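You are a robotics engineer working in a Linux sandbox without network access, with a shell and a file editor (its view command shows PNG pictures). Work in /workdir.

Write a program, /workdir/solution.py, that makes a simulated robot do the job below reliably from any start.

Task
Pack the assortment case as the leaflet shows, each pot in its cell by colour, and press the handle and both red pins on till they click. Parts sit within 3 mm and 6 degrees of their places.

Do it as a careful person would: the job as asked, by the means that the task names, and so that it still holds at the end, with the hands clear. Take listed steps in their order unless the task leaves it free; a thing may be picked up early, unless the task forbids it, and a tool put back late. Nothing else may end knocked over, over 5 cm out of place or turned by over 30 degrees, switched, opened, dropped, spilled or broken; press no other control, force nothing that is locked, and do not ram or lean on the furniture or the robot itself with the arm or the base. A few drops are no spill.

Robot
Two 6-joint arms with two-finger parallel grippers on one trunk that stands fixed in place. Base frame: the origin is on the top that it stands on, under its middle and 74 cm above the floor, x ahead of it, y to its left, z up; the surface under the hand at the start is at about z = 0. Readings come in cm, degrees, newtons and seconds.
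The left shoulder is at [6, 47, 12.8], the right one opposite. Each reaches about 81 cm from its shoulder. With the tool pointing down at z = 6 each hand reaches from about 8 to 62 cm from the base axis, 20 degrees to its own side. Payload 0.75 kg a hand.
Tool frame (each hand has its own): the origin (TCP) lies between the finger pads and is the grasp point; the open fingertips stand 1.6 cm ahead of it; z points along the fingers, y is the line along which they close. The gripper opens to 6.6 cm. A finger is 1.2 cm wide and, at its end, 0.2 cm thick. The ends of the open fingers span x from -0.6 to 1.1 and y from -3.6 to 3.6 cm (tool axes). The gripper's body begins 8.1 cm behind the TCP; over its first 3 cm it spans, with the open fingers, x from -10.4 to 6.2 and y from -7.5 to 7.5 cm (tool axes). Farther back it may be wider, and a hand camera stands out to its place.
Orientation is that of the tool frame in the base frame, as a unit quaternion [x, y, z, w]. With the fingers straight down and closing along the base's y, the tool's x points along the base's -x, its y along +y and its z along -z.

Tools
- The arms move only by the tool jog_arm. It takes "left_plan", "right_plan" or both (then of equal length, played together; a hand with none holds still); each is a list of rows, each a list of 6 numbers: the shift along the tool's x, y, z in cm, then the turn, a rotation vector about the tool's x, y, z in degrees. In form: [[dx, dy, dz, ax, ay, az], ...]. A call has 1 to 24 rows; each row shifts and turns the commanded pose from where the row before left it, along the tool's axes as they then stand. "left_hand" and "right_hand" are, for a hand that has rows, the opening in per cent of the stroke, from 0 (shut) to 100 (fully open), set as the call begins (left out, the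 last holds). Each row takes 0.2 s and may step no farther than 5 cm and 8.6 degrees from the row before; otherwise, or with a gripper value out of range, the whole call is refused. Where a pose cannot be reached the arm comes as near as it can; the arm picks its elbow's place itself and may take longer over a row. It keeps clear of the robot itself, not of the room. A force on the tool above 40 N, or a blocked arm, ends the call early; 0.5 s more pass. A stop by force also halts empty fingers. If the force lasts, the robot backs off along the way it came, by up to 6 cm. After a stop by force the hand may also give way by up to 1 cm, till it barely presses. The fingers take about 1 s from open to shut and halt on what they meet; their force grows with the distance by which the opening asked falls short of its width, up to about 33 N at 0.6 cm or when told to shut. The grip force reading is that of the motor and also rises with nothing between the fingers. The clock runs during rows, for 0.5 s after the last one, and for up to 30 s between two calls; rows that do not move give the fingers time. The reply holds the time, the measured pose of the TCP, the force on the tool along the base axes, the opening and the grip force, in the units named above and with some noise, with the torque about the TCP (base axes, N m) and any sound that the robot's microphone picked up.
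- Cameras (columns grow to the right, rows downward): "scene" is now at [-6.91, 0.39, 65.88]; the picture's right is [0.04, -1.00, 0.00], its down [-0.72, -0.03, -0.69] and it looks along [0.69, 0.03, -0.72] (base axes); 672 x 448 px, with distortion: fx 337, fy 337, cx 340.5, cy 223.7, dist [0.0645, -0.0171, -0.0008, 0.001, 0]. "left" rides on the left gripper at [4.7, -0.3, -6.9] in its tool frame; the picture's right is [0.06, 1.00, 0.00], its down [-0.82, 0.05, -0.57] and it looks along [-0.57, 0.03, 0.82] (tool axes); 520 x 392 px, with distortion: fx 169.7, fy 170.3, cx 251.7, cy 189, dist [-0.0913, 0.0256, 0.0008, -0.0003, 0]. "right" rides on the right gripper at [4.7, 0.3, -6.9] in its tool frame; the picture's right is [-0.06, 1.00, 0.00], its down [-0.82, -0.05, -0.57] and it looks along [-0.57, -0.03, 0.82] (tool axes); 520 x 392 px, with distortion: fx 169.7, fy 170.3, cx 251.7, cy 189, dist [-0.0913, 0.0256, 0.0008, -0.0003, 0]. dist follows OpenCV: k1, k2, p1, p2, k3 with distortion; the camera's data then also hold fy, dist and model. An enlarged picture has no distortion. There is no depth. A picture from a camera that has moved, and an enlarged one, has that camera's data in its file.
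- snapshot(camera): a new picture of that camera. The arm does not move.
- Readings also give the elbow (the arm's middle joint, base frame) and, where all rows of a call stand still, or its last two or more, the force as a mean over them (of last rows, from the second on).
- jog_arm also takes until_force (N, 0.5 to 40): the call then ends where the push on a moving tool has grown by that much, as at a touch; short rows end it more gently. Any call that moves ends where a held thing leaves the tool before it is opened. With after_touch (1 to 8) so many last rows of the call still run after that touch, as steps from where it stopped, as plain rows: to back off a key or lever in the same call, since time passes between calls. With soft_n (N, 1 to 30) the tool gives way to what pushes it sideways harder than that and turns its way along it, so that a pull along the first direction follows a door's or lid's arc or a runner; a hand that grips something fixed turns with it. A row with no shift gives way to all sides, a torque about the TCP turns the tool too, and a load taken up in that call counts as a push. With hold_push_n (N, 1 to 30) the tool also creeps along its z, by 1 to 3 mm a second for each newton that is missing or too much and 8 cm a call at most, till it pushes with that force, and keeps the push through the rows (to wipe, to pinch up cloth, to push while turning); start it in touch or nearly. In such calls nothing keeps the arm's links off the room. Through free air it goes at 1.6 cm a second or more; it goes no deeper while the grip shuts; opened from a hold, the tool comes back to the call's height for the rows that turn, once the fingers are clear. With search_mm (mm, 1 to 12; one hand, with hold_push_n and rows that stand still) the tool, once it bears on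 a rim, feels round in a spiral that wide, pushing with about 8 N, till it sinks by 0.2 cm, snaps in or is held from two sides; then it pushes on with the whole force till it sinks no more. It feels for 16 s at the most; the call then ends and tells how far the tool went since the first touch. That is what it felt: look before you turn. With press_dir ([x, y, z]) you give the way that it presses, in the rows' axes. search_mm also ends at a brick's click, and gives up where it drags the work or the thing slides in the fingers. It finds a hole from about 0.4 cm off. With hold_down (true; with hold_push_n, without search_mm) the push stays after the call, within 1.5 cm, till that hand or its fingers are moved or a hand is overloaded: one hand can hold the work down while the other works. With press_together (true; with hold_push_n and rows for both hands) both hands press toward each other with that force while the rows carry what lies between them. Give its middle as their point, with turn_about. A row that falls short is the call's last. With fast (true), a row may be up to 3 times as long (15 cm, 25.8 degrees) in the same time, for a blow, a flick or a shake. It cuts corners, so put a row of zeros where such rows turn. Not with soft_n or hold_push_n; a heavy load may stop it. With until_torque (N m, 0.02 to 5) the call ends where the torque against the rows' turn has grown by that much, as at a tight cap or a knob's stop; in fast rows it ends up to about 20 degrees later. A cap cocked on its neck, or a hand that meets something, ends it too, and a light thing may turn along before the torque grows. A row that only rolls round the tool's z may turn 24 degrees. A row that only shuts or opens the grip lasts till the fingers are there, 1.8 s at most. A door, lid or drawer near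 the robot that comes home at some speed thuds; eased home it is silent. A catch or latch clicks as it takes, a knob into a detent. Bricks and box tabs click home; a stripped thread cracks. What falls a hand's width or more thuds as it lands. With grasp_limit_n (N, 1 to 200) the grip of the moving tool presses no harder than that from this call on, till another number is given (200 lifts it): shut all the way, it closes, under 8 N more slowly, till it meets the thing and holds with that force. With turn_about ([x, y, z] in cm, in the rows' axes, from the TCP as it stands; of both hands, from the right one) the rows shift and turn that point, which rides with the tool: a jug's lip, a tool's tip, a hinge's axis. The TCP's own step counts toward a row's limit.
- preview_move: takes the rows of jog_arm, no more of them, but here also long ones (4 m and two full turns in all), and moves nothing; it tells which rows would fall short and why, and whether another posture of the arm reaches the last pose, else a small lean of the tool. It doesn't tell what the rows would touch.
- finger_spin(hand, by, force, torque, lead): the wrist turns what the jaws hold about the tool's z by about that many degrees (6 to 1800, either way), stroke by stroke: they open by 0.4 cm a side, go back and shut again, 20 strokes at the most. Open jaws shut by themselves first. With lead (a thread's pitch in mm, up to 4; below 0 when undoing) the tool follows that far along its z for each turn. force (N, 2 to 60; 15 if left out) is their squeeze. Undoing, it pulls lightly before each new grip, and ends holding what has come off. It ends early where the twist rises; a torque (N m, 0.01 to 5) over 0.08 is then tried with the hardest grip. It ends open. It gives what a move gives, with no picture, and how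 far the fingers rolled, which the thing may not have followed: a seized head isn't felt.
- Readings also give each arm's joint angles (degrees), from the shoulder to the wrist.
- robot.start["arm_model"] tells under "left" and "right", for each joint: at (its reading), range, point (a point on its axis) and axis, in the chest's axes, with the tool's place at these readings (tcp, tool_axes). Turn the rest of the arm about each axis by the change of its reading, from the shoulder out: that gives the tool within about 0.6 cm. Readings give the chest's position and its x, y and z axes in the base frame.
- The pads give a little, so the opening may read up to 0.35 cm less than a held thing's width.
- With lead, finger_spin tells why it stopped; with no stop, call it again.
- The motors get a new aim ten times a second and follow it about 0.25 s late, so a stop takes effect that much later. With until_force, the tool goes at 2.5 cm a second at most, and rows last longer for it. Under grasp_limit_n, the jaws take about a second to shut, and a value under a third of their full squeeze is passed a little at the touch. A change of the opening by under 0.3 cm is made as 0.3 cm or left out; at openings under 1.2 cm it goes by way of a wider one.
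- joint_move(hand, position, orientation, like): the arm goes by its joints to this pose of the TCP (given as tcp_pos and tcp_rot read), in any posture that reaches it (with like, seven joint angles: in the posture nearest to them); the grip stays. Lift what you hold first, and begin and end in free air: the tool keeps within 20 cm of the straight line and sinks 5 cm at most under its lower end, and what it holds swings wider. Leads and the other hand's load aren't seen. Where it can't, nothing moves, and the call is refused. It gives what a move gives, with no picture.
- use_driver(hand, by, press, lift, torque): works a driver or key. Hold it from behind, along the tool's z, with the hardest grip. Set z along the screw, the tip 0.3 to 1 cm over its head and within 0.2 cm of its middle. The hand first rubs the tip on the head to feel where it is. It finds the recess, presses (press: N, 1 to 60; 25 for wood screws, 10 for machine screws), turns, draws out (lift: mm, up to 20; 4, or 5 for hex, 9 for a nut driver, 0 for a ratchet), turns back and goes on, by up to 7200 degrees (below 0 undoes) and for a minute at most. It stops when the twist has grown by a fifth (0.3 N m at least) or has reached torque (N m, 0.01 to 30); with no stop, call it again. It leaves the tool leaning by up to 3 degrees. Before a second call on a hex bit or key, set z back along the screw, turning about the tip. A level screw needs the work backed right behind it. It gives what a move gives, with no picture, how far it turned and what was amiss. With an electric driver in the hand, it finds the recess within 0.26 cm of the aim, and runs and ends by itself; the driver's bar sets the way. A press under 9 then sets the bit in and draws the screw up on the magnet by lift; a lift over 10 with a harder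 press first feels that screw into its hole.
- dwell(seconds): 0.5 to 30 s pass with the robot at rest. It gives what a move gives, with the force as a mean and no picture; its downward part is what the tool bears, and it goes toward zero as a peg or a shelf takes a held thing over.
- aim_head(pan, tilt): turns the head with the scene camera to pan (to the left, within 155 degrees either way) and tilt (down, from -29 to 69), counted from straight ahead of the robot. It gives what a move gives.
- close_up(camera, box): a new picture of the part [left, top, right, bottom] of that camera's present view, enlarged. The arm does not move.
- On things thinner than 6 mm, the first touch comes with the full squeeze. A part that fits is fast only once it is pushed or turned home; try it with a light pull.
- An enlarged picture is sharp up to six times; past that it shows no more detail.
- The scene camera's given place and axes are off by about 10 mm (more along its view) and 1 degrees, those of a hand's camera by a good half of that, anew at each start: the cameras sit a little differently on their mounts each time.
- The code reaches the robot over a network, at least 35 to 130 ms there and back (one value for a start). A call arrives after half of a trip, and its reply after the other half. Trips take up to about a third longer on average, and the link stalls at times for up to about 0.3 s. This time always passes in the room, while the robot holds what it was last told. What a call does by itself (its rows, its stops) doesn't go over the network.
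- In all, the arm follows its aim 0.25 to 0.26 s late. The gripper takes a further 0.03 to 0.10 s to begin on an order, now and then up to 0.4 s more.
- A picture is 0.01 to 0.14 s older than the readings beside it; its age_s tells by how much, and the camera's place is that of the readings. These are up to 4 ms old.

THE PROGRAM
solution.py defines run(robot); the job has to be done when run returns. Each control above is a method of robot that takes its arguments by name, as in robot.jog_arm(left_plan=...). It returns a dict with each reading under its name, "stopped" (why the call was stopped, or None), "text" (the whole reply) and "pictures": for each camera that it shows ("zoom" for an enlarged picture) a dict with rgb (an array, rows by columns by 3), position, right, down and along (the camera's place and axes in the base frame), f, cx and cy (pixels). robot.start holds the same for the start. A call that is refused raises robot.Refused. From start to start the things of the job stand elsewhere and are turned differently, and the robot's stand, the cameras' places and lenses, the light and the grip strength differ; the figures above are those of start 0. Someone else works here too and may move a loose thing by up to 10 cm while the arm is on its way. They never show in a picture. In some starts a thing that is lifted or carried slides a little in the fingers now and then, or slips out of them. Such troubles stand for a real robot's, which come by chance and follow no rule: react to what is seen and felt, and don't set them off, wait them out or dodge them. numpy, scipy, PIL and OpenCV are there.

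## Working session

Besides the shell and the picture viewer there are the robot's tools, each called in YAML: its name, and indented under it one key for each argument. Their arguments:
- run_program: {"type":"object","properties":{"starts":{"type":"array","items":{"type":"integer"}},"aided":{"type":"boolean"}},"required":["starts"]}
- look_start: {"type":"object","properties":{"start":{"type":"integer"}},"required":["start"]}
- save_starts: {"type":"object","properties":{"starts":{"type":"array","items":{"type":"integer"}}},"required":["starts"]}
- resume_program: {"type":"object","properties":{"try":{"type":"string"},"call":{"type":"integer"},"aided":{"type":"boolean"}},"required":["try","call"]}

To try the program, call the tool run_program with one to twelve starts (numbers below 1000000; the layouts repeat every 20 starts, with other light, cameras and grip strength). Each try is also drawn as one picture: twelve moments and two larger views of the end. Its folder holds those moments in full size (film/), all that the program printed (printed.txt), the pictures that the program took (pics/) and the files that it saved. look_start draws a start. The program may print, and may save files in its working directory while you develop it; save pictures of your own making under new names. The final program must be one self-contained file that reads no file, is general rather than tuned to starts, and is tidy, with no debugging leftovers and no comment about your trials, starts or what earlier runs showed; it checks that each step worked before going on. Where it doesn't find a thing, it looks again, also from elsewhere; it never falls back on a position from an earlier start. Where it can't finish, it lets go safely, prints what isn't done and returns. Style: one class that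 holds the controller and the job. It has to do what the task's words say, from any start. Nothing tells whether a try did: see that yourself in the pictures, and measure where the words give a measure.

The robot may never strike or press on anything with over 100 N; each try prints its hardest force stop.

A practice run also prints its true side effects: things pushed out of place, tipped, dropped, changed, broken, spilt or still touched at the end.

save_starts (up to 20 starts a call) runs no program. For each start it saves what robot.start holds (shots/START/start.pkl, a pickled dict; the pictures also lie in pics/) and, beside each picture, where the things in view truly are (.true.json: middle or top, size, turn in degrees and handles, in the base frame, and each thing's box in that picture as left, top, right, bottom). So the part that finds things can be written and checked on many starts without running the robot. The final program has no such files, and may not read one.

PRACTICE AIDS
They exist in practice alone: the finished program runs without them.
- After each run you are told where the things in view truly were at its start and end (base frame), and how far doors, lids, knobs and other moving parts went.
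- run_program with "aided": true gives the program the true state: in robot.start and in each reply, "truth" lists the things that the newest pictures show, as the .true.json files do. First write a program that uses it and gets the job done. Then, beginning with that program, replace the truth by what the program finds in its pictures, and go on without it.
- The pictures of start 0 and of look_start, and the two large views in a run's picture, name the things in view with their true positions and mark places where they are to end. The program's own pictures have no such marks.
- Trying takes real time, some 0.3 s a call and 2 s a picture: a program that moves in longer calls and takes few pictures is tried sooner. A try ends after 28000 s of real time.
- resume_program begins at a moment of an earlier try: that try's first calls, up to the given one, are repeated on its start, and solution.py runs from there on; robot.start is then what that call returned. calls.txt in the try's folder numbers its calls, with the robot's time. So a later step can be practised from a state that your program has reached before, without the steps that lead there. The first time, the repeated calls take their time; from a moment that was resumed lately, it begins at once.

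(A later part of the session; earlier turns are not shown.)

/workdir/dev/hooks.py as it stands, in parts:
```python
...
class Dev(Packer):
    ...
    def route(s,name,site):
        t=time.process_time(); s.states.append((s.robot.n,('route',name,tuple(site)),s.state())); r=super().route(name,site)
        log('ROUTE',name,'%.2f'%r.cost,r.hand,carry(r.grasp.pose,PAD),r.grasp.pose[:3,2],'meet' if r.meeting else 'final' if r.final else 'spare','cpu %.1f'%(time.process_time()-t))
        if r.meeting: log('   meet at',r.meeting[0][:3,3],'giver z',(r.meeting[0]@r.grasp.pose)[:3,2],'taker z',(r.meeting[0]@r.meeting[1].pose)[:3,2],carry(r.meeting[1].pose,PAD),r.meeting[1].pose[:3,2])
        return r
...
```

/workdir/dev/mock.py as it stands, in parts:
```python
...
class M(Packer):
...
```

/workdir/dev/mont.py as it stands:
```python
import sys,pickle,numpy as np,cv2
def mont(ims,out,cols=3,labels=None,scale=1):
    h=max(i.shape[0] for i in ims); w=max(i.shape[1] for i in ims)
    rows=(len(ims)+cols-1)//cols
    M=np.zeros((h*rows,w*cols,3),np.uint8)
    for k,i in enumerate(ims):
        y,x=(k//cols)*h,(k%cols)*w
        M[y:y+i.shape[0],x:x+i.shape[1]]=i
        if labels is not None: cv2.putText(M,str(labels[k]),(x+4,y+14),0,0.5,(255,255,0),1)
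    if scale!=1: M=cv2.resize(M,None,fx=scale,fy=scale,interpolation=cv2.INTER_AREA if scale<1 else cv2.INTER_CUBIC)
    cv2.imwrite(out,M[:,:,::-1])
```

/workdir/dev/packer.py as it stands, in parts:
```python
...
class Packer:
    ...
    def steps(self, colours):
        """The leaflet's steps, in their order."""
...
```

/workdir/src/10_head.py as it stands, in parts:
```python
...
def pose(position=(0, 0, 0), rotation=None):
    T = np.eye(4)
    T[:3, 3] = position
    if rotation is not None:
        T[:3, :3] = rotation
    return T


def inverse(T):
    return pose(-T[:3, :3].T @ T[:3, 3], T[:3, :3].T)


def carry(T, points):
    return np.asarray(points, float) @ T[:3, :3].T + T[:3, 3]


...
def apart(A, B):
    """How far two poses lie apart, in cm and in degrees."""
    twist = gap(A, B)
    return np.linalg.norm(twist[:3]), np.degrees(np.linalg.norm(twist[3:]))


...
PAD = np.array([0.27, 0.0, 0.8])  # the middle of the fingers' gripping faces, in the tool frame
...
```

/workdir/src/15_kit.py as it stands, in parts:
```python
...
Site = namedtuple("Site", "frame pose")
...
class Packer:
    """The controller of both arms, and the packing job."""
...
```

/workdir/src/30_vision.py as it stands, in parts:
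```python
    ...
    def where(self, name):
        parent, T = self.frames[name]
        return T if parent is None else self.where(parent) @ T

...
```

```bash
cd /workdir && cat src/50_plan.py src/70_job.py; cat dev/mock.py dev/e3.py build.sh
```

```text
    # ------------------------------------------------------------------ keeping clear, and choosing grasps

    @staticmethod
    def hand_balls(opening):
        """Points on a hand, each with the room that it should keep: none at the fingertips."""
        balls = [(4.9, 0, -7.2, 1.8), (0, 0, -14, 5), (0, 0, -20, 5), (-7.5, 0, -12, 4.5)]
        for z in (1.5, 1.1, 0.7, 0.3, -0.2, -0.8, -1.5, -2.3, -3.2, -4.2, -5.2, -6.5):
            low, high, inner, outer = (np.interp(-z, -FINGER[:, 0], FINGER[:, k]) for k in range(1, 5))
            balls += [(x, side * (opening / 2 + y), z, 0.04 * (1.5 - z))
                      for x in np.linspace(low, high, 4) for y in (inner, outer) for side in SIDES]
        balls += [(x, y, z, 1.3) for x in np.linspace(-2.4, 5.4, 5) for y in np.linspace(-7, 7, 8) for z in (-8.8, -11)]
        balls += [(x, y, -8.8, 1.3) for x in (-4.3, -6.2, -8, -9.8) for y in (-2.4, 0, 2.4)]
        return np.array(balls)

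    def distance(self, points, ignore=()):
        """How far points lie from the nearest solid, up to about 7 cm; negative inside one."""
        result = np.full(len(points), 7.0)
        for name, shape in self.shapes.items():
            if any(self.rides_on(name, other) for other in ignore):
                continue
            local = carry(inverse(self.where(name)), points).astype(np.float32)
            near = np.flatnonzero((np.abs(local - shape["middle"]) < shape["half"] + 7).all(1))
            local, planes, rods = local[near].T, shape["planes"], shape["rods"][:, :, None]
            blocks = (planes[:, :, :3] @ local - planes[:, :, 3:]).max(1)
            radial = np.hypot(local[0] - rods[:, 0], local[1] - rods[:, 1]) - rods[:, 4]
            rounds = np.maximum(radial, np.maximum(rods[:, 2] - local[2], local[2] - rods[:, 3]))
            result[near] = np.minimum(result[near], np.vstack([blocks, rounds]).min(0))
        return result

    def clearance(self, hand, q, opening, ignore=(), load=None):
        """The room left around the hand, its forearm and its load, for each row of joint angles."""
        balls = self.hand_balls(opening)
        if load:
            points = carry(self.frames[load][1], self.shapes[load]["edges"][::6, :3])
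            balls = np.vstack([balls, np.column_stack([points, np.zeros(len(points))])])
        elbow, wrist, tool = self.true_chain(hand, q)
        points = balls[:, :3] @ np.swapaxes(tool[:, :3, :3], 1, 2) + tool[:, None, :3, 3]
        forearm = np.linspace(elbow[:, :3, 3], wrist[:, :3, 3], 7, axis=1)
        points, room = np.concatenate([points, forearm], 1), np.r_[balls[:, 3], np.full(7, 5.0)]
        own = [hand, f"{hand} forearm", f"{hand} upper arm"]
        return (self.distance(points.reshape(-1, 3), own + list(ignore)).reshape(len(q), -1) - room).min(1)

    @staticmethod
    def strain(q, reserve=0):
        """What it costs an arm to take rows of joint angles: more near its limits, and inf beyond."""
        margin = np.degrees(np.minimum(q - JOINT_LIMITS[0], JOINT_LIMITS[1] - q)) - reserve
        cost = 0.5 * np.exp(-np.maximum(margin, 0) / 8).sum(-1) + 0.08 * q[..., 3] ** 2 + 0.02 * q[..., 5] ** 2
        return np.where(margin.min(-1) > 0, cost, np.inf)

    def arm_shapes(self):
        return [name for name in self.shapes if name.startswith(HANDS) and not name.endswith("stand")]

    @staticmethod
    def spins(turns):
        return hinge(2, np.arange(turns) * 2 * np.pi / turns, 0)

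    def site_costs(self, hand, name, T, holds, gape):
        """For each grasp, the best tool pose on a part that has the pose T, and what that costs."""
        turns, ignore = KINDS[self.parts[name]].turns, [name] + self.arm_shapes()
        poses = T @ self.spins(turns) @ np.array([hold.pose for hold in holds])[:, None]
        q, tilt = self.joints_for(hand, poses), np.degrees(np.arccos(np.clip(-poses[..., 2, 2], -1, 1)))
        slack = -3 if name in self.held.values() and len(holds) == 1 else 0
        cost = self.strain(q, slack) + self.strain(self.joints_for(hand, backed(poses, 5)), slack) + (tilt / 30) ** 2
        cost[tilt > 65] = np.inf
        for k, hold in enumerate(holds):
            fit, extra = np.flatnonzero(cost[k] < cost[k].min() + 2.5), np.full(turns, np.inf)
            if len(fit):
                room = self.clearance(hand, q[k, fit], hold.width + gape, ignore)
                extra[fit] = np.where(room > -0.2, 2 * np.maximum(0.8 - room, 0) ** 2 + 20 * np.maximum(-room, 0), np.inf)
            cost[k] += extra
        return poses[np.arange(len(holds)), cost.argmin(1)], cost.min(1)

    def spare_site(self, name):
        """A free place in front of the board, in reach of both hands, where a part can be stood."""
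        middle = self.where("base")[1, 3]
        spots = np.array([(x, middle + y, 2.5) for y in (0, -6, 6, -12, 12) for x in (-12, -15)])
        ring = [(x, y, 0) for x in (-2.5, 0, 2.5) for y in (-5, 0, 5)]
        room = [self.distance(spot + ring, ["table", name] + self.arm_shapes()).min() for spot in spots]
        return Site("table", pose(spots[np.argmax(np.minimum(room, 2))] * (1, 1, 0)))

    def endings(self, hand, name, holds, sites):
        """For each grasp, what it costs to put a part down at the best of some sites, and that site."""
        best = [(np.inf, None, False)] * len(holds)
        for (frame, T), onward in sites:
            poses, costs = self.site_costs(hand, name, self.where(frame) @ T, holds, 0.7)
            for k, hold in enumerate(holds):
                if costs[k] + hold.cost + onward < best[k][0] and (hold.final or onward):
                    turned = inverse(self.where(frame)) @ poses[k] @ inverse(hold.pose)
                    best[k] = costs[k] + hold.cost + onward, Site(frame, turned), not onward
        return best

    def route(self, name, site):
        """The best way to get a part to a site: directly, from hand to hand, or by a spare place."""
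        kind, sites, starts = KINDS[self.parts[name]], [(site, 0)], {}
        for hand in HANDS:
            if self.held[hand] == name:
                hold = self.grasp[hand]._replace(pose=inverse(self.frames[name][1]))
                starts[hand] = [hold], [None], np.zeros(1)
            elif name not in self.held.values():
                starts[hand] = kind.grasps, *self.site_costs(hand, name, self.where(name), kind.grasps, GAPE)

        def direct():
            return min((Route(costs[k] + cost, hand, holds[k], picks[k], None, *ending)
                        for hand, (holds, picks, costs) in starts.items()
                        for k, (cost, *ending) in enumerate(self.endings(hand, name, holds, sites))),
                       key=lambda route: route.cost)

        best = direct()
        if best.cost > DETOUR and self.parts[name].endswith(("pot", "handle")) and "lid" not in name:
            spare = self.spare_site(name)
            onward = min(np.min(self.site_costs(hand, name, spare.pose, kind.grasps, GAPE)[1] + [
                ending[0] for ending in self.endings(hand, name, kind.grasps, sites)]) for hand in HANDS)
            sites.append((spare, DETOUR + onward))
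            best = direct()
        for hand, (holds, picks, costs) in starts.items():
            if costs.min() + DETOUR < best.cost and "lid" not in name:
                best = self.passing_route(name, hand, holds, picks, costs, sites, best)
        if not np.isfinite(best.cost):
            raise Trouble(f"the {name} is out of reach")
        return best

    def passing_route(self, name, giver, holds, picks, costs, sites, best):
        """A route with a meeting of the hands above the free table, if one beats the best so far."""
        kind, taker = KINDS[self.parts[name]], HANDS[giver == "left"]
        endings = self.endings(taker, name, kind.grasps, sites)
        takes = [(hold._replace(pose=spin @ hold.pose), ending) for hold, ending in zip(kind.grasps, endings)
                 if ending[0] + costs.min() + DETOUR < best.cost for spin in self.spins(min(kind.turns, 12))]
        gives = np.flatnonzero(np.isfinite(costs))
        if not takes:
            return best
        meetings = np.tile(np.eye(4), (4000, 1, 1))
        meetings[:, :3, :3] = Rotation.from_quat(self.random.normal(size=(4000, 4))).as_matrix()
        meetings[:, :3, 3] = self.random.uniform((15, -10, 12), (27, 10, 19), (4000, 3)) - meetings[:, :3, :3] @ kind.anchor

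        def effort(hand, tool):
            T = meetings @ tool
            return (self.strain(self.solve(hand, T), 5) + 0.5 * (1 + T[:, 2, 2]) ** 2).astype(np.float32)

        taking = np.array([effort(taker, hold.pose) + effort(taker, hold.pose @ pose(-9 * Z)) for hold, _ in takes])
        options = []
        for k in gives:
            efforts = effort(giver, holds[k].pose) + taking / 2
            for (hold, ending), row in zip(takes, efforts):
                if np.linalg.norm((hold.pose - holds[k].pose) @ (0, 0, -11, 1)) > 16:
                    options += [(costs[k] + DETOUR + row[m] + ending[0], k, hold, self.where("base") @ meetings[m])
                                for m in np.argpartition(row, 2)[:2]]
        for cost, k, hold, T in sorted(options, key=lambda option: option[0])[:1500]:
            if cost < best.cost and self.can_meet(name, giver, holds[k], taker, hold, T):
                return Route(cost, giver, holds[k], picks[k], (T, hold), None, False)
        return best

    def can_meet(self, name, giver, given, taker, taken, T):
        """Whether both hands have room to hold a part at pose T, and to come and go."""
        saved, room = (self.q[giver], self.opening[giver]), np.inf
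        for back in (0, 6):
            self.q[giver] = self.joints_for(giver, T @ given.pose @ pose(-back * Z))
            self.opening[giver] = given.width + GAPE
            self.draw_arm(giver)
            ways = T @ taken.pose @ np.array([pose(-far * Z) for far in ((0,) if back else (0, 3, 9))])
            room = min(room, self.clearance(taker, self.joints_for(taker, ways), taken.width + GAPE, [name]).min())
            if room > 0.2:
                own = self.clearance(giver, self.q[giver][None], given.width, [name] + self.arm_shapes())[0]
                room = min(room, own - 1, 1 - self.strain(self.q[giver]) / 10)
            if room <= 0.2:
                break
        self.q[giver], self.opening[giver] = saved
        self.draw_arm(giver)
        return room > 0.2

    def viewpoint(self, hand, T, distance=8):
        """A tool pose from which the hand's camera sees a frame's origin, from its x side if it can."""
        leans = [np.eye(3)] + [about(about(Z, way) @ X, tilt) for way in range(0, 360, 45) for tilt in (15, 30)]
        poses = np.array([pose(T[:3, 3], lean @ about(Z, yaw) @ DOWN) @ pose((0.4 * distance, 0, -distance))
                          for lean in leans for yaw in range(0, 360, 30)])
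        q, sight = self.joints_for(hand, poses), unit((poses @ self.mount[hand])[:, :3, 3] - T[:3, 3])
        cost = self.strain(q) + 0.3 * np.linalg.norm(q - self.q[hand], axis=1) + 3 * (1 + poses[:, 2, 2])
        cost += 6 * np.maximum(0.5 - np.abs(sight @ T[:3, 0]), 0)
        for k in np.argsort(cost)[:np.isfinite(cost).sum()]:
            if self.clearance(hand, q[k:k + 1], FULL_OPENING)[0] > 1.2:
                return poses[k]
        raise Trouble("there is no place to look from")

    def travel(self, hand, T, opening=None):
        """Takes the tool to a pose by its joints, lifting the arm on the way as far as it takes."""
        if not self.in_step[hand]:
            self.get_in_step(hand)
        start, goal = self.q[hand], self.joints_for(hand, T)
        if opening is not None and abs(opening - self.opening[hand]) > 0.15:
            self.grip(hand, opening)
        share = self.eased(max(np.degrees(np.abs(goal - start) * (1.5, 1.5, 1.2, 1, 1, 1)).max() / 5, 4))
        level, best = start + np.outer(share, goal - start), (-np.inf, None)
        for lift in np.radians([0, 2, 4, 7, 11, 16, 24]):
            path = level
            if lift:
                up = np.outer(self.eased(np.degrees(lift) / 2), -lift * np.eye(6)[1])
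                path = np.vstack([start + up, level + up[-1], goal + up[-1] - up])
            room = self.clearance(hand, np.vstack([start, path]), self.opening[hand], load=self.held[hand])
            way = np.r_[0, np.cumsum(np.linalg.norm(np.diff(np.vstack([start, path]), axis=0), axis=1))]
            wanted = np.minimum(np.minimum(room[0] + 3 * way, room[-1] + 3 * (way[-1] - way)) - 0.15, 0.9)
            best = max(best, ((room - wanted).min(), path), key=lambda pair: pair[0])
            if best[0] >= 0:
                break
        if best[0] < -0.8:
            raise Trouble("there is no clear way for the arm")
        if not self.follow(hand, best[1]) or apart(self.where(hand), T)[0] > 2:
            raise Trouble("the arm met something on its way")

    def rest_pose(self, hand):
        side = np.sign(self.shoulder[hand][1])
        return self.where("base") @ pose((22, side * 50, 20), DOWN)

    def park(self, hand):
        """Folds an arm back, out of the other's way and out of the scene camera's view of the kit."""
        if apart(self.where(hand), self.rest_pose(hand))[0] > 3:
            self.travel(hand, self.rest_pose(hand))

    # ------------------------------------------------------------------ the job

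    def get_ready(self):
        """Finds the kit, reads the leaflet and learns the errors of cameras and arms.  Returns the colours."""
        for hand in HANDS:
            self.park(hand)
        self.note(self.ask("aim_head", pan=0, tilt=55))
        self.find_kit()
        self.sharpen_scene_camera()
        colours = self.read_leaflet()
        self.kit.update(["long divider"] + 3 * ["short divider"] + [f"{colour} pot" for colour in colours])
        self.kit.update(["pin", "pin", "handle", "lid"])
        self.search()
        for hand, s in zip(HANDS, (1, -1)):
            self.travel(hand, pose((0, s * 14, 20), about(Z, -s * 45) @ DOWN))
            self.find_camera_mount(hand)
            self.grip(hand, FULL_OPENING)
            self.look(hand)
            for point, yaw, tilt in (((4, s * 24, 14), 40, 0), ((2, s * 12, 14), -100, 20), ((0, s * 18, 16), 0, -25)):
                self.travel(hand, pose(point, about(Z, s * yaw) @ about(Y, tilt) @ DOWN))
                self.look(hand)
            self.park(hand)
        return colours

    def steps(self, colours):
        """The leaflet's steps, in their order."""
        steps = [Step("the long divider", "long divider", Site("case", pose(FLOOR * Z)), self.fit_divider)]
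        steps += [Step(f"short divider {k + 1}", "short divider", Site("case", pose((0, y, FLOOR), ACROSS)), self.fit_divider)
                  for k, y in enumerate((-CELL, 0, CELL))]
        steps += [Step(f"the {colour} pot in cell {k + 1}", f"{colour} pot", Site("case", T), self.fit_pot)
                  for k, (colour, T) in enumerate(zip(colours, CELLS))]
        steps += [Step("the handle", "handle", Site("case", pose(3.6 * Z)), self.fit_handle),
                  Step("the lid", "lid with handle", Site("case", pose(LUG * Z)), self.fit_lid)]
        return steps + [Step(f"the {hand} pin", "pin", Site("case", pose((0, s * PIN_HOLE, PIN_FOOT))), self.fit_pin)
                        for hand, s in zip(HANDS, (1, -1))]

    def undone(self, steps):
        done = [step.title for step in self.seated.values()]
        return [step for step in steps if step.title not in done]

    def choose(self, kind, site):
        """A part of a kind that is not yet fitted: one in a hand, else the one nearest to the site."""
        if self.missing() and not any(self.held.values()) or kind not in self.parts.values():
            self.search(kind)
        names = [name for name in self.parts if self.parts[name] == kind and name not in self.seated]
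        if not names:
            raise Trouble(f"no {kind} can be found")
        point = (self.where(site.frame) @ site.pose)[:3, 3]
        return min(names, key=lambda name: np.linalg.norm(self.middle(name) - point) * (name not in self.held.values()))

    def install(self, step):
        """Fits one part at its site."""
        site = Site(self.choose("lid", step.site), step.site.pose) if step.kind == "handle" else step.site
        name = self.choose(step.kind, site)
        step.fit(*self.fetch(name, site))
        self.seated[name] = step

    def recover(self):
        """Gets the hands up and away from the work after a step went wrong."""
        for hand in HANDS:
            if self.where(hand)[2, 3] < 13:
                self.relax(hand)
                self.glide(hand, backed(self.where(hand), 3.5), 0.6, free=False)
        self.check_kit()

    def report(self, trouble):
        print(f"Trying again: {trouble}.")

    def work(self, steps):
        """Takes the steps in their order, and tries each again when something goes wrong."""
        tries = Counter()
        while self.undone(steps):
            step = self.undone(steps)[0]
            tries[step.title] += 1
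            if tries[step.title] > 8:
                raise Trouble(f"{step.title} could not be fitted")
            try:
                self.install(step)
            except Trouble as trouble:
                self.report(trouble)
                self.recover()
import sys,inspect as I; sys.path.insert(0,'/workdir/dev')
from off import *
class M(Packer):
    def send(s,hand,commands,**o):
        s.rows+=len(commands); s.q[hand]=np.array(commands[-1]); s.draw_arm(hand); return True
    def get_in_step(s,h): pass
    def grip(s,h,o): s.opening[h]=o if o>0 else s.grasp[h].width-.1; s.draw_arm(h)
    def look(s,h,parts=(),scene=False):
        s.npic+=1+bool(scene)
        for n in parts: s.doubt[n]=spread(.05,.5)
        return dict.fromkeys(parts,True)
    def reconsider(s,*a): return False
    def bear_down(s,*a): s.clicked=True; return True
    def report(s,t): print('   TROUBLE',t); raise SystemExit if s.stop else t
    def route(s,name,site):
        t=time.process_time(); r=super().route(name,site)
        if name not in s.held.values() or not r.final:
            tl=lambda T:'%.0f'%np.degrees(np.arccos(-T[2,2]))
            print('  ',name,'%.1f'%r.cost,r.hand,'pick',tl(r.pick) if r.pick is not None else '-','meet %s %s'%(tl(r.meeting[0]@r.grasp.pose),tl(r.meeting[0]@r.meeting[1].pose)) if r.meeting else ('put ' if r.final else 'spare ')+tl(s.where(r.site.frame)@r.site.pose@r.grasp.pose),'cpu %.1f'%(time.process_time()-t)) if s.verbose or not r.final or r.cost>2 else 0
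        return r
for a in sys.argv[1:]:
    s,dy=(a+':0').split(':')[:2]
    r=Run('008_start'+s); p=r.at(99,M); ks=sorted(r.files); p.place('neighbour',pose(),None,NEIGHBOUR); p.verbose=0; p.stop=0
    p.robot.k=ks[6]-1; colours=p.read_leaflet(); pics=[r.pic(p,k) for k in ks[4:6]]
    p.kit.update({'long divider':1,'short divider':3,'red pot':2,'yellow pot':2,'green pot':2,'blue pot':2,'pin':2,'handle':1,'lid':1})
    p.picture=lambda cam,pt,w: min(pics,key=lambda q:np.linalg.norm(p.project(q,pt)-(336,224))); p.gather(pics)
    for n in p.parts:
        T=p.where(n); low=carry(T,p.shapes[n]['edges'][:,:3])[:,2].min()
        if low<0: p.place(n,raised(T,-low))
    p.place('base',pose(-float(dy)*Y)@p.where('base')); p.rows=p.npic=0
    for h in HANDS: p.lag[h]*=0; p.lag_doubt[h]*=0; p.draw_arm(h)
    packer.FRICTION[:]=1e-9; packer.GEAR_LOSS[:]=0
    print('==',a,inverse(p.where('base'))[:3,3]); t=time.time()
    for st in p.steps(colours):
        try: p.install(st)
        except Trouble as e: import traceback; print('FAILED',st[0],[f.name for f in traceback.extract_tb(e.__traceback__)]); break
    print('   rows',p.rows,'pics',p.npic,'t %.0f'%(time.time()-t))
def trial(p):
    colours=p.get_ready(); log(colours)
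    try: p.work(p.steps(colours)[PART])
    except Trouble as t: log('GAVE UP',t); print('GAVE UP',t); return
    for h in HANDS: p.park(h)
PART=slice(0,None); MOST=3
#!/bin/bash
# build.sh final | build.sh <dev file with run()>
cd /workdir
cat src/[1-8]*.py > dev/packer.py
if [ "$1" = final ]; then cat src/[1-9]*.py > solution.py; else cat dev/packer.py dev/hooks.py dev/$1.py > solution.py; fi
python3 -c "import ast;ast.parse(open('/workdir/solution.py').read())" && wc -l solution.py
```

```bash
cd /workdir && cat dev/hooks.py dev/m.py dev/z.py
```

```text
# ---- development only
import pickle, time, traceback, copy, sys, os
np.set_printoptions(suppress=True,precision=2,linewidth=200)
LOG=open('log.txt','w')
def log(*a): print(*a,file=LOG,flush=True)
class Stop(Exception): pass
class Spy:
    def __init__(s,r):
        s.r=r; s.start=r.start; s.Refused=r.Refused; s.truth=r.start.get('truth') or []; s.n=0; s.calls=[]; s.t=0
    def __getattr__(s,k):
        def f(**a):
            s.n+=1
            try: x=getattr(s.r,k)(**a)
            except s.r.Refused as e: log(s.n,'REFUSED',k,e); raise
            if x.get('truth'): s.truth=x['truth']
            s.t=x.get('t') or s.t
            s.calls.append((s.n,k,a,{q:(v if q!='pictures' else {c:{m:w for m,w in p.items() if m!='rgb'} for c,p in v.items()}) for q,v in x.items()}))
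            extra=[l for l in x.get('text','').split('\n') if l and not l.startswith(('left','right','t:','chest','head pan','stops so far'))]
            if k in('snapshot','close_up'): extra=[l for l in extra if 'heard' in l]
            if x.get('stopped') or extra: log('  ',s.n,k,'stopped',x.get('stopped'),extra)
            return x
        return f
TRUE={'long divider':'long divider','short divider':'short divider','handle':'black case handle','lid':'clear case lid','lid with handle':'clear case lid','pin':'red locking pin',**{c+' pot':c+'-lidded pot' for c in CAPS}}
class Dev(Packer):
    def __init__(s,robot):
        s.states=[]; s.O=None; s.pics=[]; s.troubles=0
        super().__init__(Spy(robot))
        t=[x for x in s.robot.truth if x['name']=='long divider']
        if t: s.O=np.array(t[0]['centre'])-[15.8,25.5,2.3]
    def state(s):
        d={k:v for k,v in s.__dict__.items() if k not in('robot','states','shapes','reply','pics','troubles','pictures')}
        d['grasp']={h:tuple(g) for h,g in s.grasp.items()}; d['seated']={n:(x.title,x.kind,tuple(x.site),None) for n,x in s.seated.items()}
        return copy.deepcopy(d)
    def err(s,name):
        if s.O is None: return ''
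        c=s.middle(name) if 'with' not in name else carry(s.where(name),2.25*Z); t=[x for x in s.robot.truth if x['name']==TRUE.get(s.parts.get(name),'assortment case')]
        if not t: return 'no truth'
        x=min(t,key=lambda x:np.linalg.norm(np.array(x['centre'])-s.O-c)); T=s.where(name)
        return f"est-true {c-(np.array(x['centre'])-s.O)} true {np.array(x['centre'])-s.O} yaw {x['yaw']}/{np.degrees(np.arctan2(T[1,1],T[0,1])):.1f} tilt {x['tilt']}/{np.degrees(np.arccos(min(T[2,2],1))):.1f}"
    def picture(s,*a,**k):
        p=super().picture(*a,**k); p['n']=s.robot.n; s.pics=s.pics[-3:]+[p]; return p
    def draw(s,pic,names,tag):
        im=pic['rgb'].astype(np.uint8); pr=s.probes(pic,[n for n in names if n in s.shapes])
        if len(pr['solid']):
            o,w=s.edge_hits(pic,pr,np.full(len(pr['solid']),4.)); ok=((np.abs(o)<1.5)&(w>0.25)).any(1)
            for p,g in zip(pr['pixels'].round().astype(int),ok): im[p[1],p[0]]=(0,255,0) if g else (255,0,255)
        cv2.putText(im,f"{pic['n']} {tag}",(4,14),0,.5,(255,255,0),1); os.makedirs('o',exist_ok=True); cv2.imwrite(f"o/{pic['n']:04d}.jpg",im[:,:,::-1],[1,92])
    def fit(s,*a,**k):
        r=super().fit(*a,**k); s.match=r[1]; return r
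    def look(s,hand,parts=(),scene=False,**k):
        s.states.append((s.robot.n,(hand,parts,scene),s.state())); T=s.where(hand); t=time.process_time()
        seen=super().look(hand,parts,scene,**k); m=s.match; marks=[n for n in m if n not in parts]
        log(s.robot.n,'look',hand,'at',s.where(hand)[:3,3],'corr %.2f %.2f'%apart(T,s.where(hand)),'marks',np.round(sum(m[n] for n in marks)),'cpu %.1f'%(time.process_time()-t))
        for n in parts: log('     ',n,np.round(m.get(n,0)),{True:'',False:'UNSEEN',None:'HIDDEN'}[seen[n]],s.err(n))
        for p in s.pictures: s.draw(p,[n for n in m if n!=p.get('skip')],' '.join(parts))
        return seen
    def reconsider(s,name,poses,doubt):
        sc=[]; f=s.fit; T=s.where(name)
        def g(*a):
            r=f(*a); sc.append((round(r[1][name][2]),)+tuple(np.round(apart(T,s.where(name)),2))); return r
        s.fit=g; r=super().reconsider(name,poses,doubt); del s.fit
        log('      recon',sc[0][0],' '.join('%d(%.2f,%.0f)'%x for x in sc[1:]),'MOVED '+s.err(name) if r else ''); return r
    def settle(s,hand,T,P,*a):
        n=s.robot.n; E=lambda:(carry(s.where(hand),P)-carry(T,P)).mean(0); e=E(); super().settle(hand,T,P,*a); log(s.robot.n,'settle',s.robot.n-n,'from',e,'to',E(),'%.2f'%apart(s.where(hand),T)[1])
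    def bear_down(s,hand,q,n):
        T=s.where(hand); r=super().bear_down(hand,q,n); log(s.robot.n,'bear',n,'moved',s.where(hand)[:3,3]-T[:3,3],'F',s.reply[hand+'_force'],'w',s.opening[hand],'CLICK'*s.clicked); return r
    def route(s,name,site):
        t=time.process_time(); s.states.append((s.robot.n,('route',name,tuple(site)),s.state())); r=super().route(name,site)
        log('ROUTE',name,'%.2f'%r.cost,r.hand,carry(r.grasp.pose,PAD),r.grasp.pose[:3,2],'meet' if r.meeting else 'final' if r.final else 'spare','cpu %.1f'%(time.process_time()-t))
        if r.meeting: log('   meet at',r.meeting[0][:3,3],'giver z',(r.meeting[0]@r.grasp.pose)[:3,2],'taker z',(r.meeting[0]@r.meeting[1].pose)[:3,2],carry(r.meeting[1].pose,PAD),r.meeting[1].pose[:3,2])
        return r
    def misfit(s,name,site):
        r=super().misfit(name,site)
        if name not in s.held.values(): log('   misfit',name,np.array(r))
        return r
    def lower(s,hand,site,*a):
        r=super().lower(hand,site,*a); log(s.robot.n,'lowered to',np.array(s.misfit(s.held[hand],site))); return r
    def gather(s,pics):
        old=set(s.parts); s.states.append((s.robot.n,'gather',s.state())); t=time.process_time(); super().gather(pics)
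        log(s.robot.n,'gather: missing',s.missing(),'cpu %.1f'%(time.process_time()-t))
        for n in s.parts:
            if n not in old and np.linalg.norm(s.doubt[n][:3])>.3: log('     new',n,s.err(n))
    def report(s,t):
        log(s.robot.n,'!!!! TROUBLE',t); print(s.robot.n,t); s.troubles+=1
        if s.troubles>MOST: raise Stop()
    def install(s,step):
        log('=====',step.title,'call',s.robot.n,'t',s.robot.t); super().install(step)
    def glide(s,hand,T,*a,**k):
        r=super().glide(hand,T,*a,**k); log(s.robot.n,'glide',hand,'err',s.where(hand)[:3,3]-T[:3,3],'%.2f'%apart(s.where(hand),T)[1],'F',s.reply[hand+'_force'],'w',s.opening[hand]); return r
    def travel(s,hand,T,*a,**k):
        r=super().travel(hand,T,*a,**k); log(s.robot.n,'travel',hand,T[:3,3],'err',s.where(hand)[:3,3]-T[:3,3],'q',np.degrees(s.q[hand]).round()); return r
    def grip(s,hand,o):
        super().grip(hand,o); log(s.robot.n,'grip',hand,round(o,2),'->',s.opening[hand],s.reply[hand+'_gripper_force'])
    def save(s):
        s.states.append((s.robot.n,None,s.state()))
        pickle.dump(dict(states=s.states,calls=s.robot.calls,start={k:v for k,v in s.robot.start.items()}),open('dev.pkl','wb'))
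def run(robot):
    p=Dev(robot); t=time.time()
    try: trial(p)
    except Stop: pass
    except Exception: log(traceback.format_exc()); print(traceback.format_exc()[-600:])
    log('END calls',p.robot.n,'sim t',p.robot.t,'real',round(time.time()-t),'cpu',round(time.process_time())); p.save()
import sys,glob,cv2; sys.path.insert(0,'/workdir/dev')
from mont import mont
# m.py run cols scale n n n ...  (o/ overlays; prefix p for raw pictures)
d=sorted(glob.glob('/workdir/runs/%s*'%sys.argv[1]))[0]; ims=[]
for n in sys.argv[4:]:
    f=[__import__('off').Run(sys.argv[1]).files[int(n[1:])]] if n[0]=='p' else glob.glob(d+'/o/%04d.jpg'%int(n))
    if f: ims.append(cv2.imread(f[0])[:,:,::-1])
    else: print('no',n)
mont(ims,'/tmp/a.png',int(sys.argv[2]),scale=float(sys.argv[3]))
import sys; sys.path.insert(0,'/workdir/dev')
from off import *
# z.py run k size n n ... : replay the look that starts after call n, show zoomed overlays round its first part
r=Run(sys.argv[1]); k=int(sys.argv[2]); w=int(sys.argv[3]); ims=[]
class P(Packer):
    def picture(s,*a,**kw):
        q=super().picture(*a,**kw); s.got.append(q); return q
    def fit(s,*a,**kw):
        x=super().fit(*a,**kw); s.match=x[1]; return x
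for n in map(int,sys.argv[4:]):
    st=[x for x in r.D['states'] if x[0]<n and isinstance(x[1],tuple) and x[1][0] in HANDS][-1]
    keep=r.D['states']; r.D['states']=[st]; p=r.at(n,P); r.D['states']=keep; p.got=[]
    v=p.look(*p.info); name=p.info[1][0] if p.info[1] else 'case'; T=p.where(name)
    t=[x for c in r.D['calls'] if c[0]<=p.robot.k for x in c[3].get('truth') or []]
    O=np.array([x for x in r.D['start']['truth']+t if x['name']=='long divider'][0]['centre'])-[15.8,25.5,2.3]; c=p.middle(name)
    x=min(t[-25:],key=lambda x:np.linalg.norm(np.array(x['centre'])-O-c))
    print(n,v,p.match.get(name),'err',c-(np.array(x['centre'])-O),'tilt %.1f/%d'%(np.degrees(np.arccos(min(1,T[2,2]))),x['tilt']))
    for q in p.got: ims.append(overlay(p,q,list(p.match),k if 'scene' not in q['frame'] else max(k//2,1),(p.middle(name),w,w)))
mont(ims,'/tmp/a.png',4,scale=1)
```

```bash
cd /workdir && cat dev/off.py; ./build.sh e3; time python3 dev/mock.py 1
```

```text
import sys,glob,pickle,copy,json,time; sys.path.insert(0,'/workdir/dev')
from packer import *
import packer
from mont import mont
np.set_printoptions(suppress=True,precision=2,linewidth=220)
class Run:
    def __init__(s,run):
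        s.dir=sorted(glob.glob('/workdir/runs/%s*'%run))[0]; s.D=pickle.load(open(s.dir+'/dev.pkl','rb')); s.calls={c[0]:c for c in s.D['calls']}
        fs=sorted((f for f in glob.glob(s.dir+'/pics/*.png') if '/000_' not in f),key=lambda f:int(f.split('/')[-1].split('_')[0]))
        ns=[c[0] for c in s.D['calls'] if c[3].get('pictures')]; s.files=dict(zip(ns,fs[-len(ns):]))
    def reply(s,n):
        r=dict(s.calls[n][3])
        if r.get('pictures'):
            r['pictures']={c:dict(p,rgb=cv2.imread(s.files[n])[:,:,::-1].copy()) for c,p in r['pictures'].items()}
        return r
    def at(s,n,cls=Packer):
        """the packer as it was at the last saved state with call number <= n; its robot replays from there"""
        m,info,st=[x for x in s.D['states'] if x[0]<=n][-1]; run=s
        class R:
            start=s.D['start']; k=m; Refused=KeyError
            def __getattr__(r,name):
                def f(**a):
                    r.k+=1; assert run.calls[r.k][1]==name,(r.k,run.calls[r.k][1],name); return run.reply(r.k)
                return f
        p=cls(R()); f0=p.frames; p.__dict__.update(copy.deepcopy(st)); p.info=info; p.grasp={h:Grasp(*g) for h,g in p.grasp.items()}; p.seated={n:Step(x[0],x[1],Site(*x[2]),None) for n,x in p.seated.items()}; p.frames={**f0,**p.frames}
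        for name in p.frames:
            so={'board':BOARD,'case':CASE,'leaflet':LEAFLET,'neighbour':NEIGHBOUR}.get(name) or (KINDS[p.parts[name]].solids if name in p.parts else None)
            if so: p.shapes[name]=p.prepare(so)
        return p
    def pic(s,p,n):
        p.robot.k=n-1; k,a=s.calls[n][1:3]
        return Packer.picture(p,a['camera']) if k=='snapshot' else Packer.picture(p,a['camera'],(0,0,0))
def overlay(v,pic,names,k=1,crop=None):
    im=cv2.resize(pic['rgb'].astype(np.uint8),None,fx=k,fy=k,interpolation=cv2.INTER_CUBIC)
    pr=v.probes(pic,names)
    if len(pr['solid']):
        o,w=v.edge_hits(pic,pr,np.full(len(pr['solid']),4.))
        ok=((np.abs(o)<1.5)&(w>0.25)).any(1)
        for p,g in zip(pr['pixels'],ok):
            q=((p+.5)*k-.5).round().astype(int); im[q[1]:q[1]+1+(k>1),q[0]:q[0]+1+(k>1)]=(0,255,0) if g else (255,0,255)
    if crop is not None:
        c=(v.project(pic,crop[0])*k).astype(int); w,h=crop[1:]; c=np.clip(c,(w//2,h//2),(im.shape[1]-w//2,im.shape[0]-h//2)); im=im[c[1]-h//2:c[1]+h//2,c[0]-w//2:c[0]+w//2]
    return im
1860 solution.py
== 1 [29.5  3.5  0. ]
   red pot 2 4.3 right pick 2 meet 31 60 cpu 1.6
   red pot 2 4.3 right pick - meet 39 51 cpu 1.0
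   handle 1 5.7 left pick 3 meet 43 48 cpu 0.2
FAILED the handle ['<module>', 'install', 'fetch', 'route', 'route']
   rows 1682 pics 133 t 7
real	0m9.859s
user	0m11.300s
sys	0m0.240s
```

```bash
cd /workdir && cat > /tmp/dbg.py <<'E'
import sys; sys.argv=['x']; exec(open('/workdir/dev/mock.py').read().split('for a in sys.argv')[0])
src=open('/workdir/dev/mock.py').read()
src=src[src.index('for a in sys.argv'):].replace('sys.argv[1:]',"['1']").replace('p.steps(colours)','p.steps(colours)[12:13]')
old=M.hold
def hold(s,hand,name,aim):
    T=s.where(name); old(s,hand,name,aim); print('hold moved',apart(T,s.where(name)),'vs grasp',apart(inverse(s.frames[name][1]),s.grasp[hand].pose), carry(inverse(s.frames[name][1]),PAD))
M.hold=hold
oc=M.can_meet
def cm(s,*a):
    r=oc(s,*a); s.nm=getattr(s,'nm',0)+1
    if r: print('met after',s.nm); s.nm=0
    return r
M.can_meet=cm
exec(src); print(p.nm)
E
python3 /tmp/dbg.py
```

```text
== 1 [29.5  3.5  0. ]
met after 24
   handle 1 6.9 left pick 3 meet 38 53 cpu 0.4
hold moved (np.float64(3.5596458096434965e-15), np.float64(6.083205916767168e-15)) vs grasp (np.float64(8.046589339589792), np.float64(180.0)) [-0.3 -3.6  1.8]
met after 3
   handle 1 5.5 left pick - meet 45 46 cpu 0.2
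hold moved (np.float64(3.665444022903609e-15), np.float64(1.953973115067207e-14)) vs grasp (np.float64(7.191640501203643e-15), np.float64(0.0)) [-0.  -0.   2.9]
   rows 264 pics 20 t 1
0
```

```bash
cd /workdir && sed -i "s/p.steps(colours)\[12:13\]'/p.steps(colours)'/" /tmp/dbg.py && cat >> /tmp/dbg.py <<'E'
name='handle 1'; hand='left'
print(p.held, carry(inverse(p.frames[name][1]),PAD), inverse(p.frames[name][1])[:3,:3])
site=Site('lid 1',pose(3.6*Z))
for i in range(8):
    p.nm=0
    try: r=Packer.route(p,name,site); print(r.cost, r.meeting is not None)
    except Trouble as t: print(t,p.nm)
E
python3 /tmp/dbg.py | tail -22
```

```text
FAILED the handle ['<module>', 'install', 'fetch', 'route', 'route']
   rows 1682 pics 133 t 6
32
{'left': 'handle 1', 'right': None} [-0.3  3.6  1.8] [[ 0. -0.  1.]
 [ 1. -0. -0.]
 [-0.  1. -0.]]
met after 1
5.4230703322524585 True
met after 1
5.40338470622249 True
met after 1
5.4559449164504565 True
met after 1
5.4188032506341495 True
met after 1
5.4264170436496295 True
met after 1
5.4135018794173755 True
met after 1
5.448562523567156 True
met after 1
5.409305682622866 True
```

```bash
cd /workdir && cat >> /tmp/dbg.py <<'E'
res=[]
for i in range(60):
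    p.nm=0
    try: r=Packer.route(p,name,site); res.append(round(r.cost,1))
    except Trouble as t: res.append(('X',p.nm))
print(res)
E
python3 /tmp/dbg.py | grep -v '^met after 1$' | tail -12
```

```text
met after 2
met after 2
met after 2
met after 2
met after 2
met after 2
met after 2
met after 2
met after 2
met after 9
met after 2
[np.float64(5.4), np.float64(5.4), np.float64(5.4), np.float64(5.4), np.float64(5.4), np.float64(5.4), np.float64(5.4), np.float64(5.4), np.float64(5.4), np.float64(5.4), np.float64(5.4), np.float64(5.4), np.float64(5.4), np.float64(5.4), np.float64(5.4), np.float64(5.4), np.float64(5.5), np.float64(5.5), np.float64(5.5), np.float64(5.4), np.float64(5.4), np.float64(5.4), np.float64(5.4), ('X', 32), np.float64(5.5), np.float64(5.4), np.float64(5.5), np.float64(5.4), np.float64(5.4), np.float64(5.4), np.float64(5.4), np.float64(5.5), np.float64(5.4), np.float64(5.4), np.float64(5.4), np.float64(5.5), np.float64(5.5), np.float64(5.4), np.float64(5.4), np.float64(5.5), np.float64(5.4), np.float64(5.4), np.float64(5.4), np.float64(5.4), np.float64(5.5), np.float64(5.4), ('X', 32), np.float64(5.4), np.float64(5.4), np.float64(5.4), np.float64(5.4), np.float64(5.4), np.float64(5.5), np.float64(5.4), np.float64(5.7), np.float64(5.4), np.float64(5.4), np.float64(5.4), np.float64(5.5), np.float64(5.5)]
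```

```bash
cd /workdir && python3 - <<'E'
import re
p='src/50_plan.py'; s=open(p).read()
s=s.replace("""        options = []
        for k in gives:""","""        options, count = [], max(2, min(200 // (len(gives) * len(takes)), 20))
        for k in gives:""")
s=s.replace("for m in np.argpartition(row, 2)[:2]]","for m in np.argpartition(row, count)[:count]]")
open(p,'w').write(s)
E
./build.sh e3; time python3 dev/mock.py 1 7 9
```

```text
1860 solution.py
== 1 [29.5  3.5  0. ]
   red pot 2 4.3 right pick 2 meet 31 60 cpu 1.5
   red pot 2 4.3 right pick - meet 39 51 cpu 1.0
   handle 1 5.7 left pick 3 meet 43 48 cpu 0.2
   handle 1 5.4 left pick - meet 45 48 cpu 0.2
   pin 1 3.1 right pick 30 put 30 cpu 0.2
   rows 2207 pics 174 t 7
== 7 [30.5 -6.5  0. ]
   short divider 1 7.6 left pick 36 meet 27 23 cpu 0.4
   short divider 1 5.2 left pick - meet 18 33 cpu 0.2
   red pot 2 4.3 right pick 3 meet 40 35 cpu 1.4
   red pot 2 4.2 right pick - meet 38 38 cpu 1.0
   handle 1 5.1 left pick 3 meet 47 43 cpu 0.4
   handle 1 4.7 left pick - meet 39 53 cpu 0.4
   rows 2547 pics 181 t 8
== 9 [27.35  9.55  0.  ]
   blue pot 1 4.0 right pick 40 put 40 cpu 1.1
   red pot 2 4.3 right pick 6 meet 40 35 cpu 1.3
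   red pot 2 4.2 right pick - meet 34 41 cpu 0.9
   blue pot 2 4.3 right pick 2 meet 52 38 cpu 1.3
   blue pot 2 4.3 right pick - meet 50 42 cpu 1.0
   handle 1 6.4 left pick 4 meet 34 56 cpu 0.2
   handle 1 6.1 left pick - meet 46 44 cpu 0.2
   rows 2618 pics 183 t 10
real	0m34.761s
user	0m40.247s
sys	0m0.543s
```

run_program:
  starts: [0,1,7,8]
  aided: true

```text
start 0: the program ran to its end; ended at 785 s after 533 calls; force stops 0; side effects: none; picture: runs/011_start0/film.png
truly, at the start (base frame, cm): long divider middle [47.0, 28.5, 2.3], turned -90.0 degrees; short divider middle [37.0, 31.5, 2.3], turned 0.0 degrees; short divider middle [37.0, 27.5, 2.3], turned 0.0 degrees; short divider middle [37.0, 23.5, 2.3], turned 0.0 degrees; blue-lidded pot middle [39.0, -21.5, 3.6], turned -90.0 degrees; yellow-lidded pot middle [32.6, -15.3, 3.6], turned -90.0 degrees; green-lidded pot middle [45.4, -21.5, 3.6], turned -90.0 degrees; red-lidded pot middle [32.6, -27.7, 3.6], turned -90.0 degrees; red-lidded pot middle [52.8, -35.6, 1.6], turned -156.0 degrees; blue-lidded pot middle [39.0, -27.7, 3.6], turned -90.0 degrees; yellow-lidded pot middle [32.6, -21.5, 3.6], turned -90.0 degrees; green-lidded pot middle [39.0, -15.3, 3.6], turned -90.0 degrees; clear case lid middle [44.0, 3.0, 3.2], turned -90.0 degrees; black case handle middle [27.0, 27.5, 2.7], turned -90.0 degrees; red locking pin middle [26.5, -18.7, 4.4], turned -90.0 degrees; red locking pin middle [26.5, -24.3, 4.4], turned -90.0 degrees
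truly, at the end (base frame, cm): long divider middle [31.1, 2.9, 2.5], turned -90.0 degrees; short divider middle [31.1, 7.9, 2.5], turned 0.0 degrees; short divider middle [31.1, 2.9, 2.5], turned 0.0 degrees; short divider middle [31.1, -1.9, 2.5], turned 0.0 degrees; blue-lidded pot middle [33.6, 10.4, 3.8], turned 89.0 degrees; yellow-lidded pot middle [33.6, 5.4, 3.8], turned -86.0 degrees; green-lidded pot middle [45.4, -21.5, 3.6], turned -90.0 degrees; red-lidded pot middle [33.7, -4.4, 3.8], turned -64.0 degrees; red-lidded pot middle [28.7, 10.4, 3.8], turned 51.0 degrees; blue-lidded pot middle [18.0, 0.9, 2.5], turned -88.0 degrees; yellow-lidded pot middle [32.6, -21.5, 3.6], turned -90.0 degrees; green-lidded pot middle [33.6, 0.6, 3.8], turned -75.0 degrees; clear case lid middle [44.0, 3.0, 3.2], turned -90.0 degrees; black case handle middle [27.0, 27.5, 2.7], turned -90.0 degrees; red locking pin middle [26.5, -18.7, 4.4], turned -90.0 degrees; red locking pin middle [26.5, -24.3, 4.4], turned -90.0 degrees
233 the blue pot 1 stands askew in its cell
304 the yellow pot 1 is not where it should be
370 the green pot 1 is not where it should be
533 the blue pot 2 is not where it should be

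start 1: the program ran to its end; ended at 490 s after 318 calls; force stops 0; side effects: none; picture: runs/011_start1/film.png
truly, at the start (base frame, cm): long divider middle [47.0, 28.5, 2.3], turned -90.0 degrees; short divider middle [37.0, 31.5, 2.3], turned 0.0 degrees; short divider middle [37.0, 27.5, 2.3], turned 0.0 degrees; short divider middle [37.0, 23.5, 2.3], turned 0.0 degrees; blue-lidded pot middle [39.0, -21.5, 3.6], turned -90.0 degrees; yellow-lidded pot middle [32.6, -15.3, 3.6], turned -90.0 degrees; green-lidded pot middle [45.4, -21.5, 3.6], turned -90.0 degrees; red-lidded pot middle [32.6, -27.7, 3.6], turned -90.0 degrees; red-lidded pot middle [54.0, -31.7, 1.6], turned 79.0 degrees; blue-lidded pot middle [39.0, -27.7, 3.6], turned -90.0 degrees; yellow-lidded pot middle [32.6, -21.5, 3.6], turned -90.0 degrees; green-lidded pot middle [39.0, -15.3, 3.6], turned -90.0 degrees; clear case lid middle [44.0, 3.0, 3.2], turned -90.0 degrees; black case handle middle [26.6, 35.5, 1.7], turned 142.0 degrees; red locking pin middle [26.5, -18.7, 4.4], turned -90.0 degrees; red locking pin middle [26.5, -24.3, 4.4], turned -90.0 degrees
truly, at the end (base frame, cm): long divider middle [31.2, 2.9, 2.5], turned -90.0 degrees; short divider middle [31.2, 7.8, 2.5], turned 0.0 degrees; short divider middle [31.2, 2.9, 2.5], turned 0.0 degrees; short divider middle [31.2, -2.0, 2.5], turned 0.0 degrees; blue-lidded pot middle [33.6, 10.2, 3.8], turned 180.0 degrees; yellow-lidded pot middle [33.0, 5.1, 3.8], turned 40.0 degrees; green-lidded pot middle [45.4, -21.5, 3.6], turned -90.0 degrees; red-lidded pot middle [32.6, -27.7, 3.6], turned -90.0 degrees; red-lidded pot middle [54.0, -31.7, 1.6], turned 79.0 degrees; blue-lidded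 pot middle [39.0, -27.7, 3.6], turned -90.0 degrees; yellow-lidded pot middle [32.6, -21.5, 3.6], turned -90.0 degrees; green-lidded pot middle [39.0, -15.3, 3.6], turned -90.0 degrees; clear case lid middle [44.0, 3.0, 3.2], turned -90.0 degrees; black case handle middle [26.5, 35.5, 1.7], turned 142.0 degrees; red locking pin middle [26.5, -18.7, 4.4], turned -90.0 degrees; red locking pin middle [26.5, -24.3, 4.4], turned -90.0 degrees
249 the arm met something on its way
255 the yellow pot 1 is not where it should be
271 the yellow pot 1 is not where it should be
318 the yellow pot 1 is not where it should be

start 7: the program ran to its end; ended at 519 s after 331 calls; force stops 0; side effects: none; picture: runs/011_start7/film.png
truly, at the start (base frame, cm): long divider middle [47.0, 18.5, 2.3], turned -90.0 degrees; short divider middle [37.0, 21.5, 2.3], turned 0.0 degrees; short divider middle [37.0, 17.5, 2.3], turned 0.0 degrees; short divider middle [37.0, 13.5, 2.3], turned 0.0 degrees; blue-lidded pot middle [39.0, -31.5, 3.6], turned -90.0 degrees; yellow-lidded pot middle [32.6, -25.3, 3.6], turned -90.0 degrees; green-lidded pot middle [45.4, -31.5, 3.6], turned -90.0 degrees; red-lidded pot middle [32.6, -37.7, 3.6], turned -90.0 degrees; red-lidded pot middle [43.1, -47.4, 2.0], turned 3.0 degrees; blue-lidded pot middle [39.0, -37.7, 3.6], turned -90.0 degrees; yellow-lidded pot middle [32.6, -31.5, 3.6], turned -90.0 degrees; green-lidded pot middle [39.0, -25.3, 3.6], turned -90.0 degrees; clear case lid middle [44.0, -7.0, 3.2], turned -90.0 degrees; black case handle middle [23.5, 18.1, 1.7], turned 110.0 degrees; red locking pin middle [26.5, -28.7, 4.4], turned -90.0 degrees; red locking pin middle [26.5, -34.3, 4.4], turned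 -90.0 degrees
truly, at the end (base frame, cm): long divider middle [31.2, -7.1, 2.5], turned -90.0 degrees; short divider middle [31.3, -2.1, 2.5], turned 0.0 degrees; short divider middle [31.2, -7.1, 2.5], turned 0.0 degrees; short divider middle [31.2, -12.0, 2.5], turned 0.0 degrees; blue-lidded pot middle [33.7, 0.2, 3.8], turned -60.0 degrees; yellow-lidded pot middle [34.0, -28.7, 3.4], turned 65.0 degrees; green-lidded pot middle [45.4, -31.5, 3.6], turned -90.0 degrees; red-lidded pot middle [32.6, -37.7, 3.6], turned -90.0 degrees; red-lidded pot middle [43.1, -47.4, 2.0], turned 3.0 degrees; blue-lidded pot middle [39.0, -37.7, 3.6], turned -90.0 degrees; yellow-lidded pot middle [32.6, -31.5, 3.6], turned -90.0 degrees; green-lidded pot middle [39.1, -25.3, 3.6], turned -90.0 degrees; clear case lid middle [44.0, -7.0, 3.2], turned -90.0 degrees; black case handle middle [23.4, 18.0, 1.7], turned 110.0 degrees; red locking pin middle [26.5, -28.7, 4.4], turned -90.0 degrees; red locking pin middle [26.5, -34.3, 4.4], turned -90.0 degrees
262 the blue pot 1 is not where it should be
319 the yellow pot 1 is not where it should be
330 the yellow pot 1 is out of reach
331 the yellow pot 1 is out of reach

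start 8: the program ran to its end; ended at 516 s after 357 calls; force stops 0; side effects: none; picture: runs/011_start8/film.png
truly, at the start (base frame, cm): long divider middle [47.0, 33.5, 2.3], turned -90.0 degrees; short divider middle [37.0, 36.5, 2.3], turned 0.0 degrees; short divider middle [37.0, 32.5, 2.3], turned 0.0 degrees; short divider middle [37.0, 28.5, 2.3], turned 0.0 degrees; blue-lidded pot middle [39.0, -16.5, 3.6], turned -90.0 degrees; yellow-lidded pot middle [32.6, -10.3, 3.6], turned -90.0 degrees; green-lidded pot middle [45.4, -16.5, 3.6], turned -90.0 degrees; red-lidded pot middle [32.6, -22.7, 3.6], turned -90.0 degrees; red-lidded pot middle [41.0, -31.5, 1.6], turned -178.0 degrees; blue-lidded pot middle [39.0, -22.7, 3.6], turned -90.0 degrees; yellow-lidded pot middle [32.6, -16.5, 3.6], turned -90.0 degrees; green-lidded pot middle [39.0, -10.3, 3.6], turned -90.0 degrees; clear case lid middle [45.4, 7.0, 3.2], turned 88.0 degrees; black case handle middle [27.2, 35.1, 1.7], turned 71.0 degrees; red locking pin middle [26.5, -13.7, 4.4], turned -90.0 degrees; red locking pin middle [26.5, -19.3, 4.4], turned -90.0 degrees
truly, at the end (base frame, cm): long divider middle [31.2, 7.9, 2.5], turned -90.0 degrees; short divider middle [31.2, 12.9, 2.5], turned 0.0 degrees; short divider middle [31.3, 7.9, 2.5], turned 0.0 degrees; short divider middle [31.2, 3.0, 2.5], turned 0.0 degrees; blue-lidded pot middle [33.7, 15.4, 3.8], turned 73.0 degrees; yellow-lidded pot middle [34.6, 9.5, 3.8], turned -51.0 degrees; green-lidded pot middle [45.4, -16.5, 3.6], turned -90.0 degrees; red-lidded pot middle [32.6, -22.7, 3.6], turned -90.0 degrees; red-lidded pot middle [41.0, -31.5, 1.6], turned -178.0 degrees; blue-lidded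 pot middle [39.0, -22.7, 3.6], turned -90.0 degrees; yellow-lidded pot middle [32.6, -16.5, 3.6], turned -90.0 degrees; green-lidded pot middle [39.0, -10.3, 3.6], turned -90.0 degrees; clear case lid middle [45.4, 7.0, 3.2], turned 88.0 degrees; black case handle middle [27.2, 35.0, 1.7], turned 71.0 degrees; red locking pin middle [26.5, -13.7, 4.4], turned -90.0 degrees; red locking pin middle [26.5, -19.3, 4.4], turned -90.0 degrees
152 the short divider 2 does not enter its slots
168 the short divider 2 does not enter its slots
303 the yellow pot 1 is not where it should be
357 the yellow pot 1 stands askew in its cell
```

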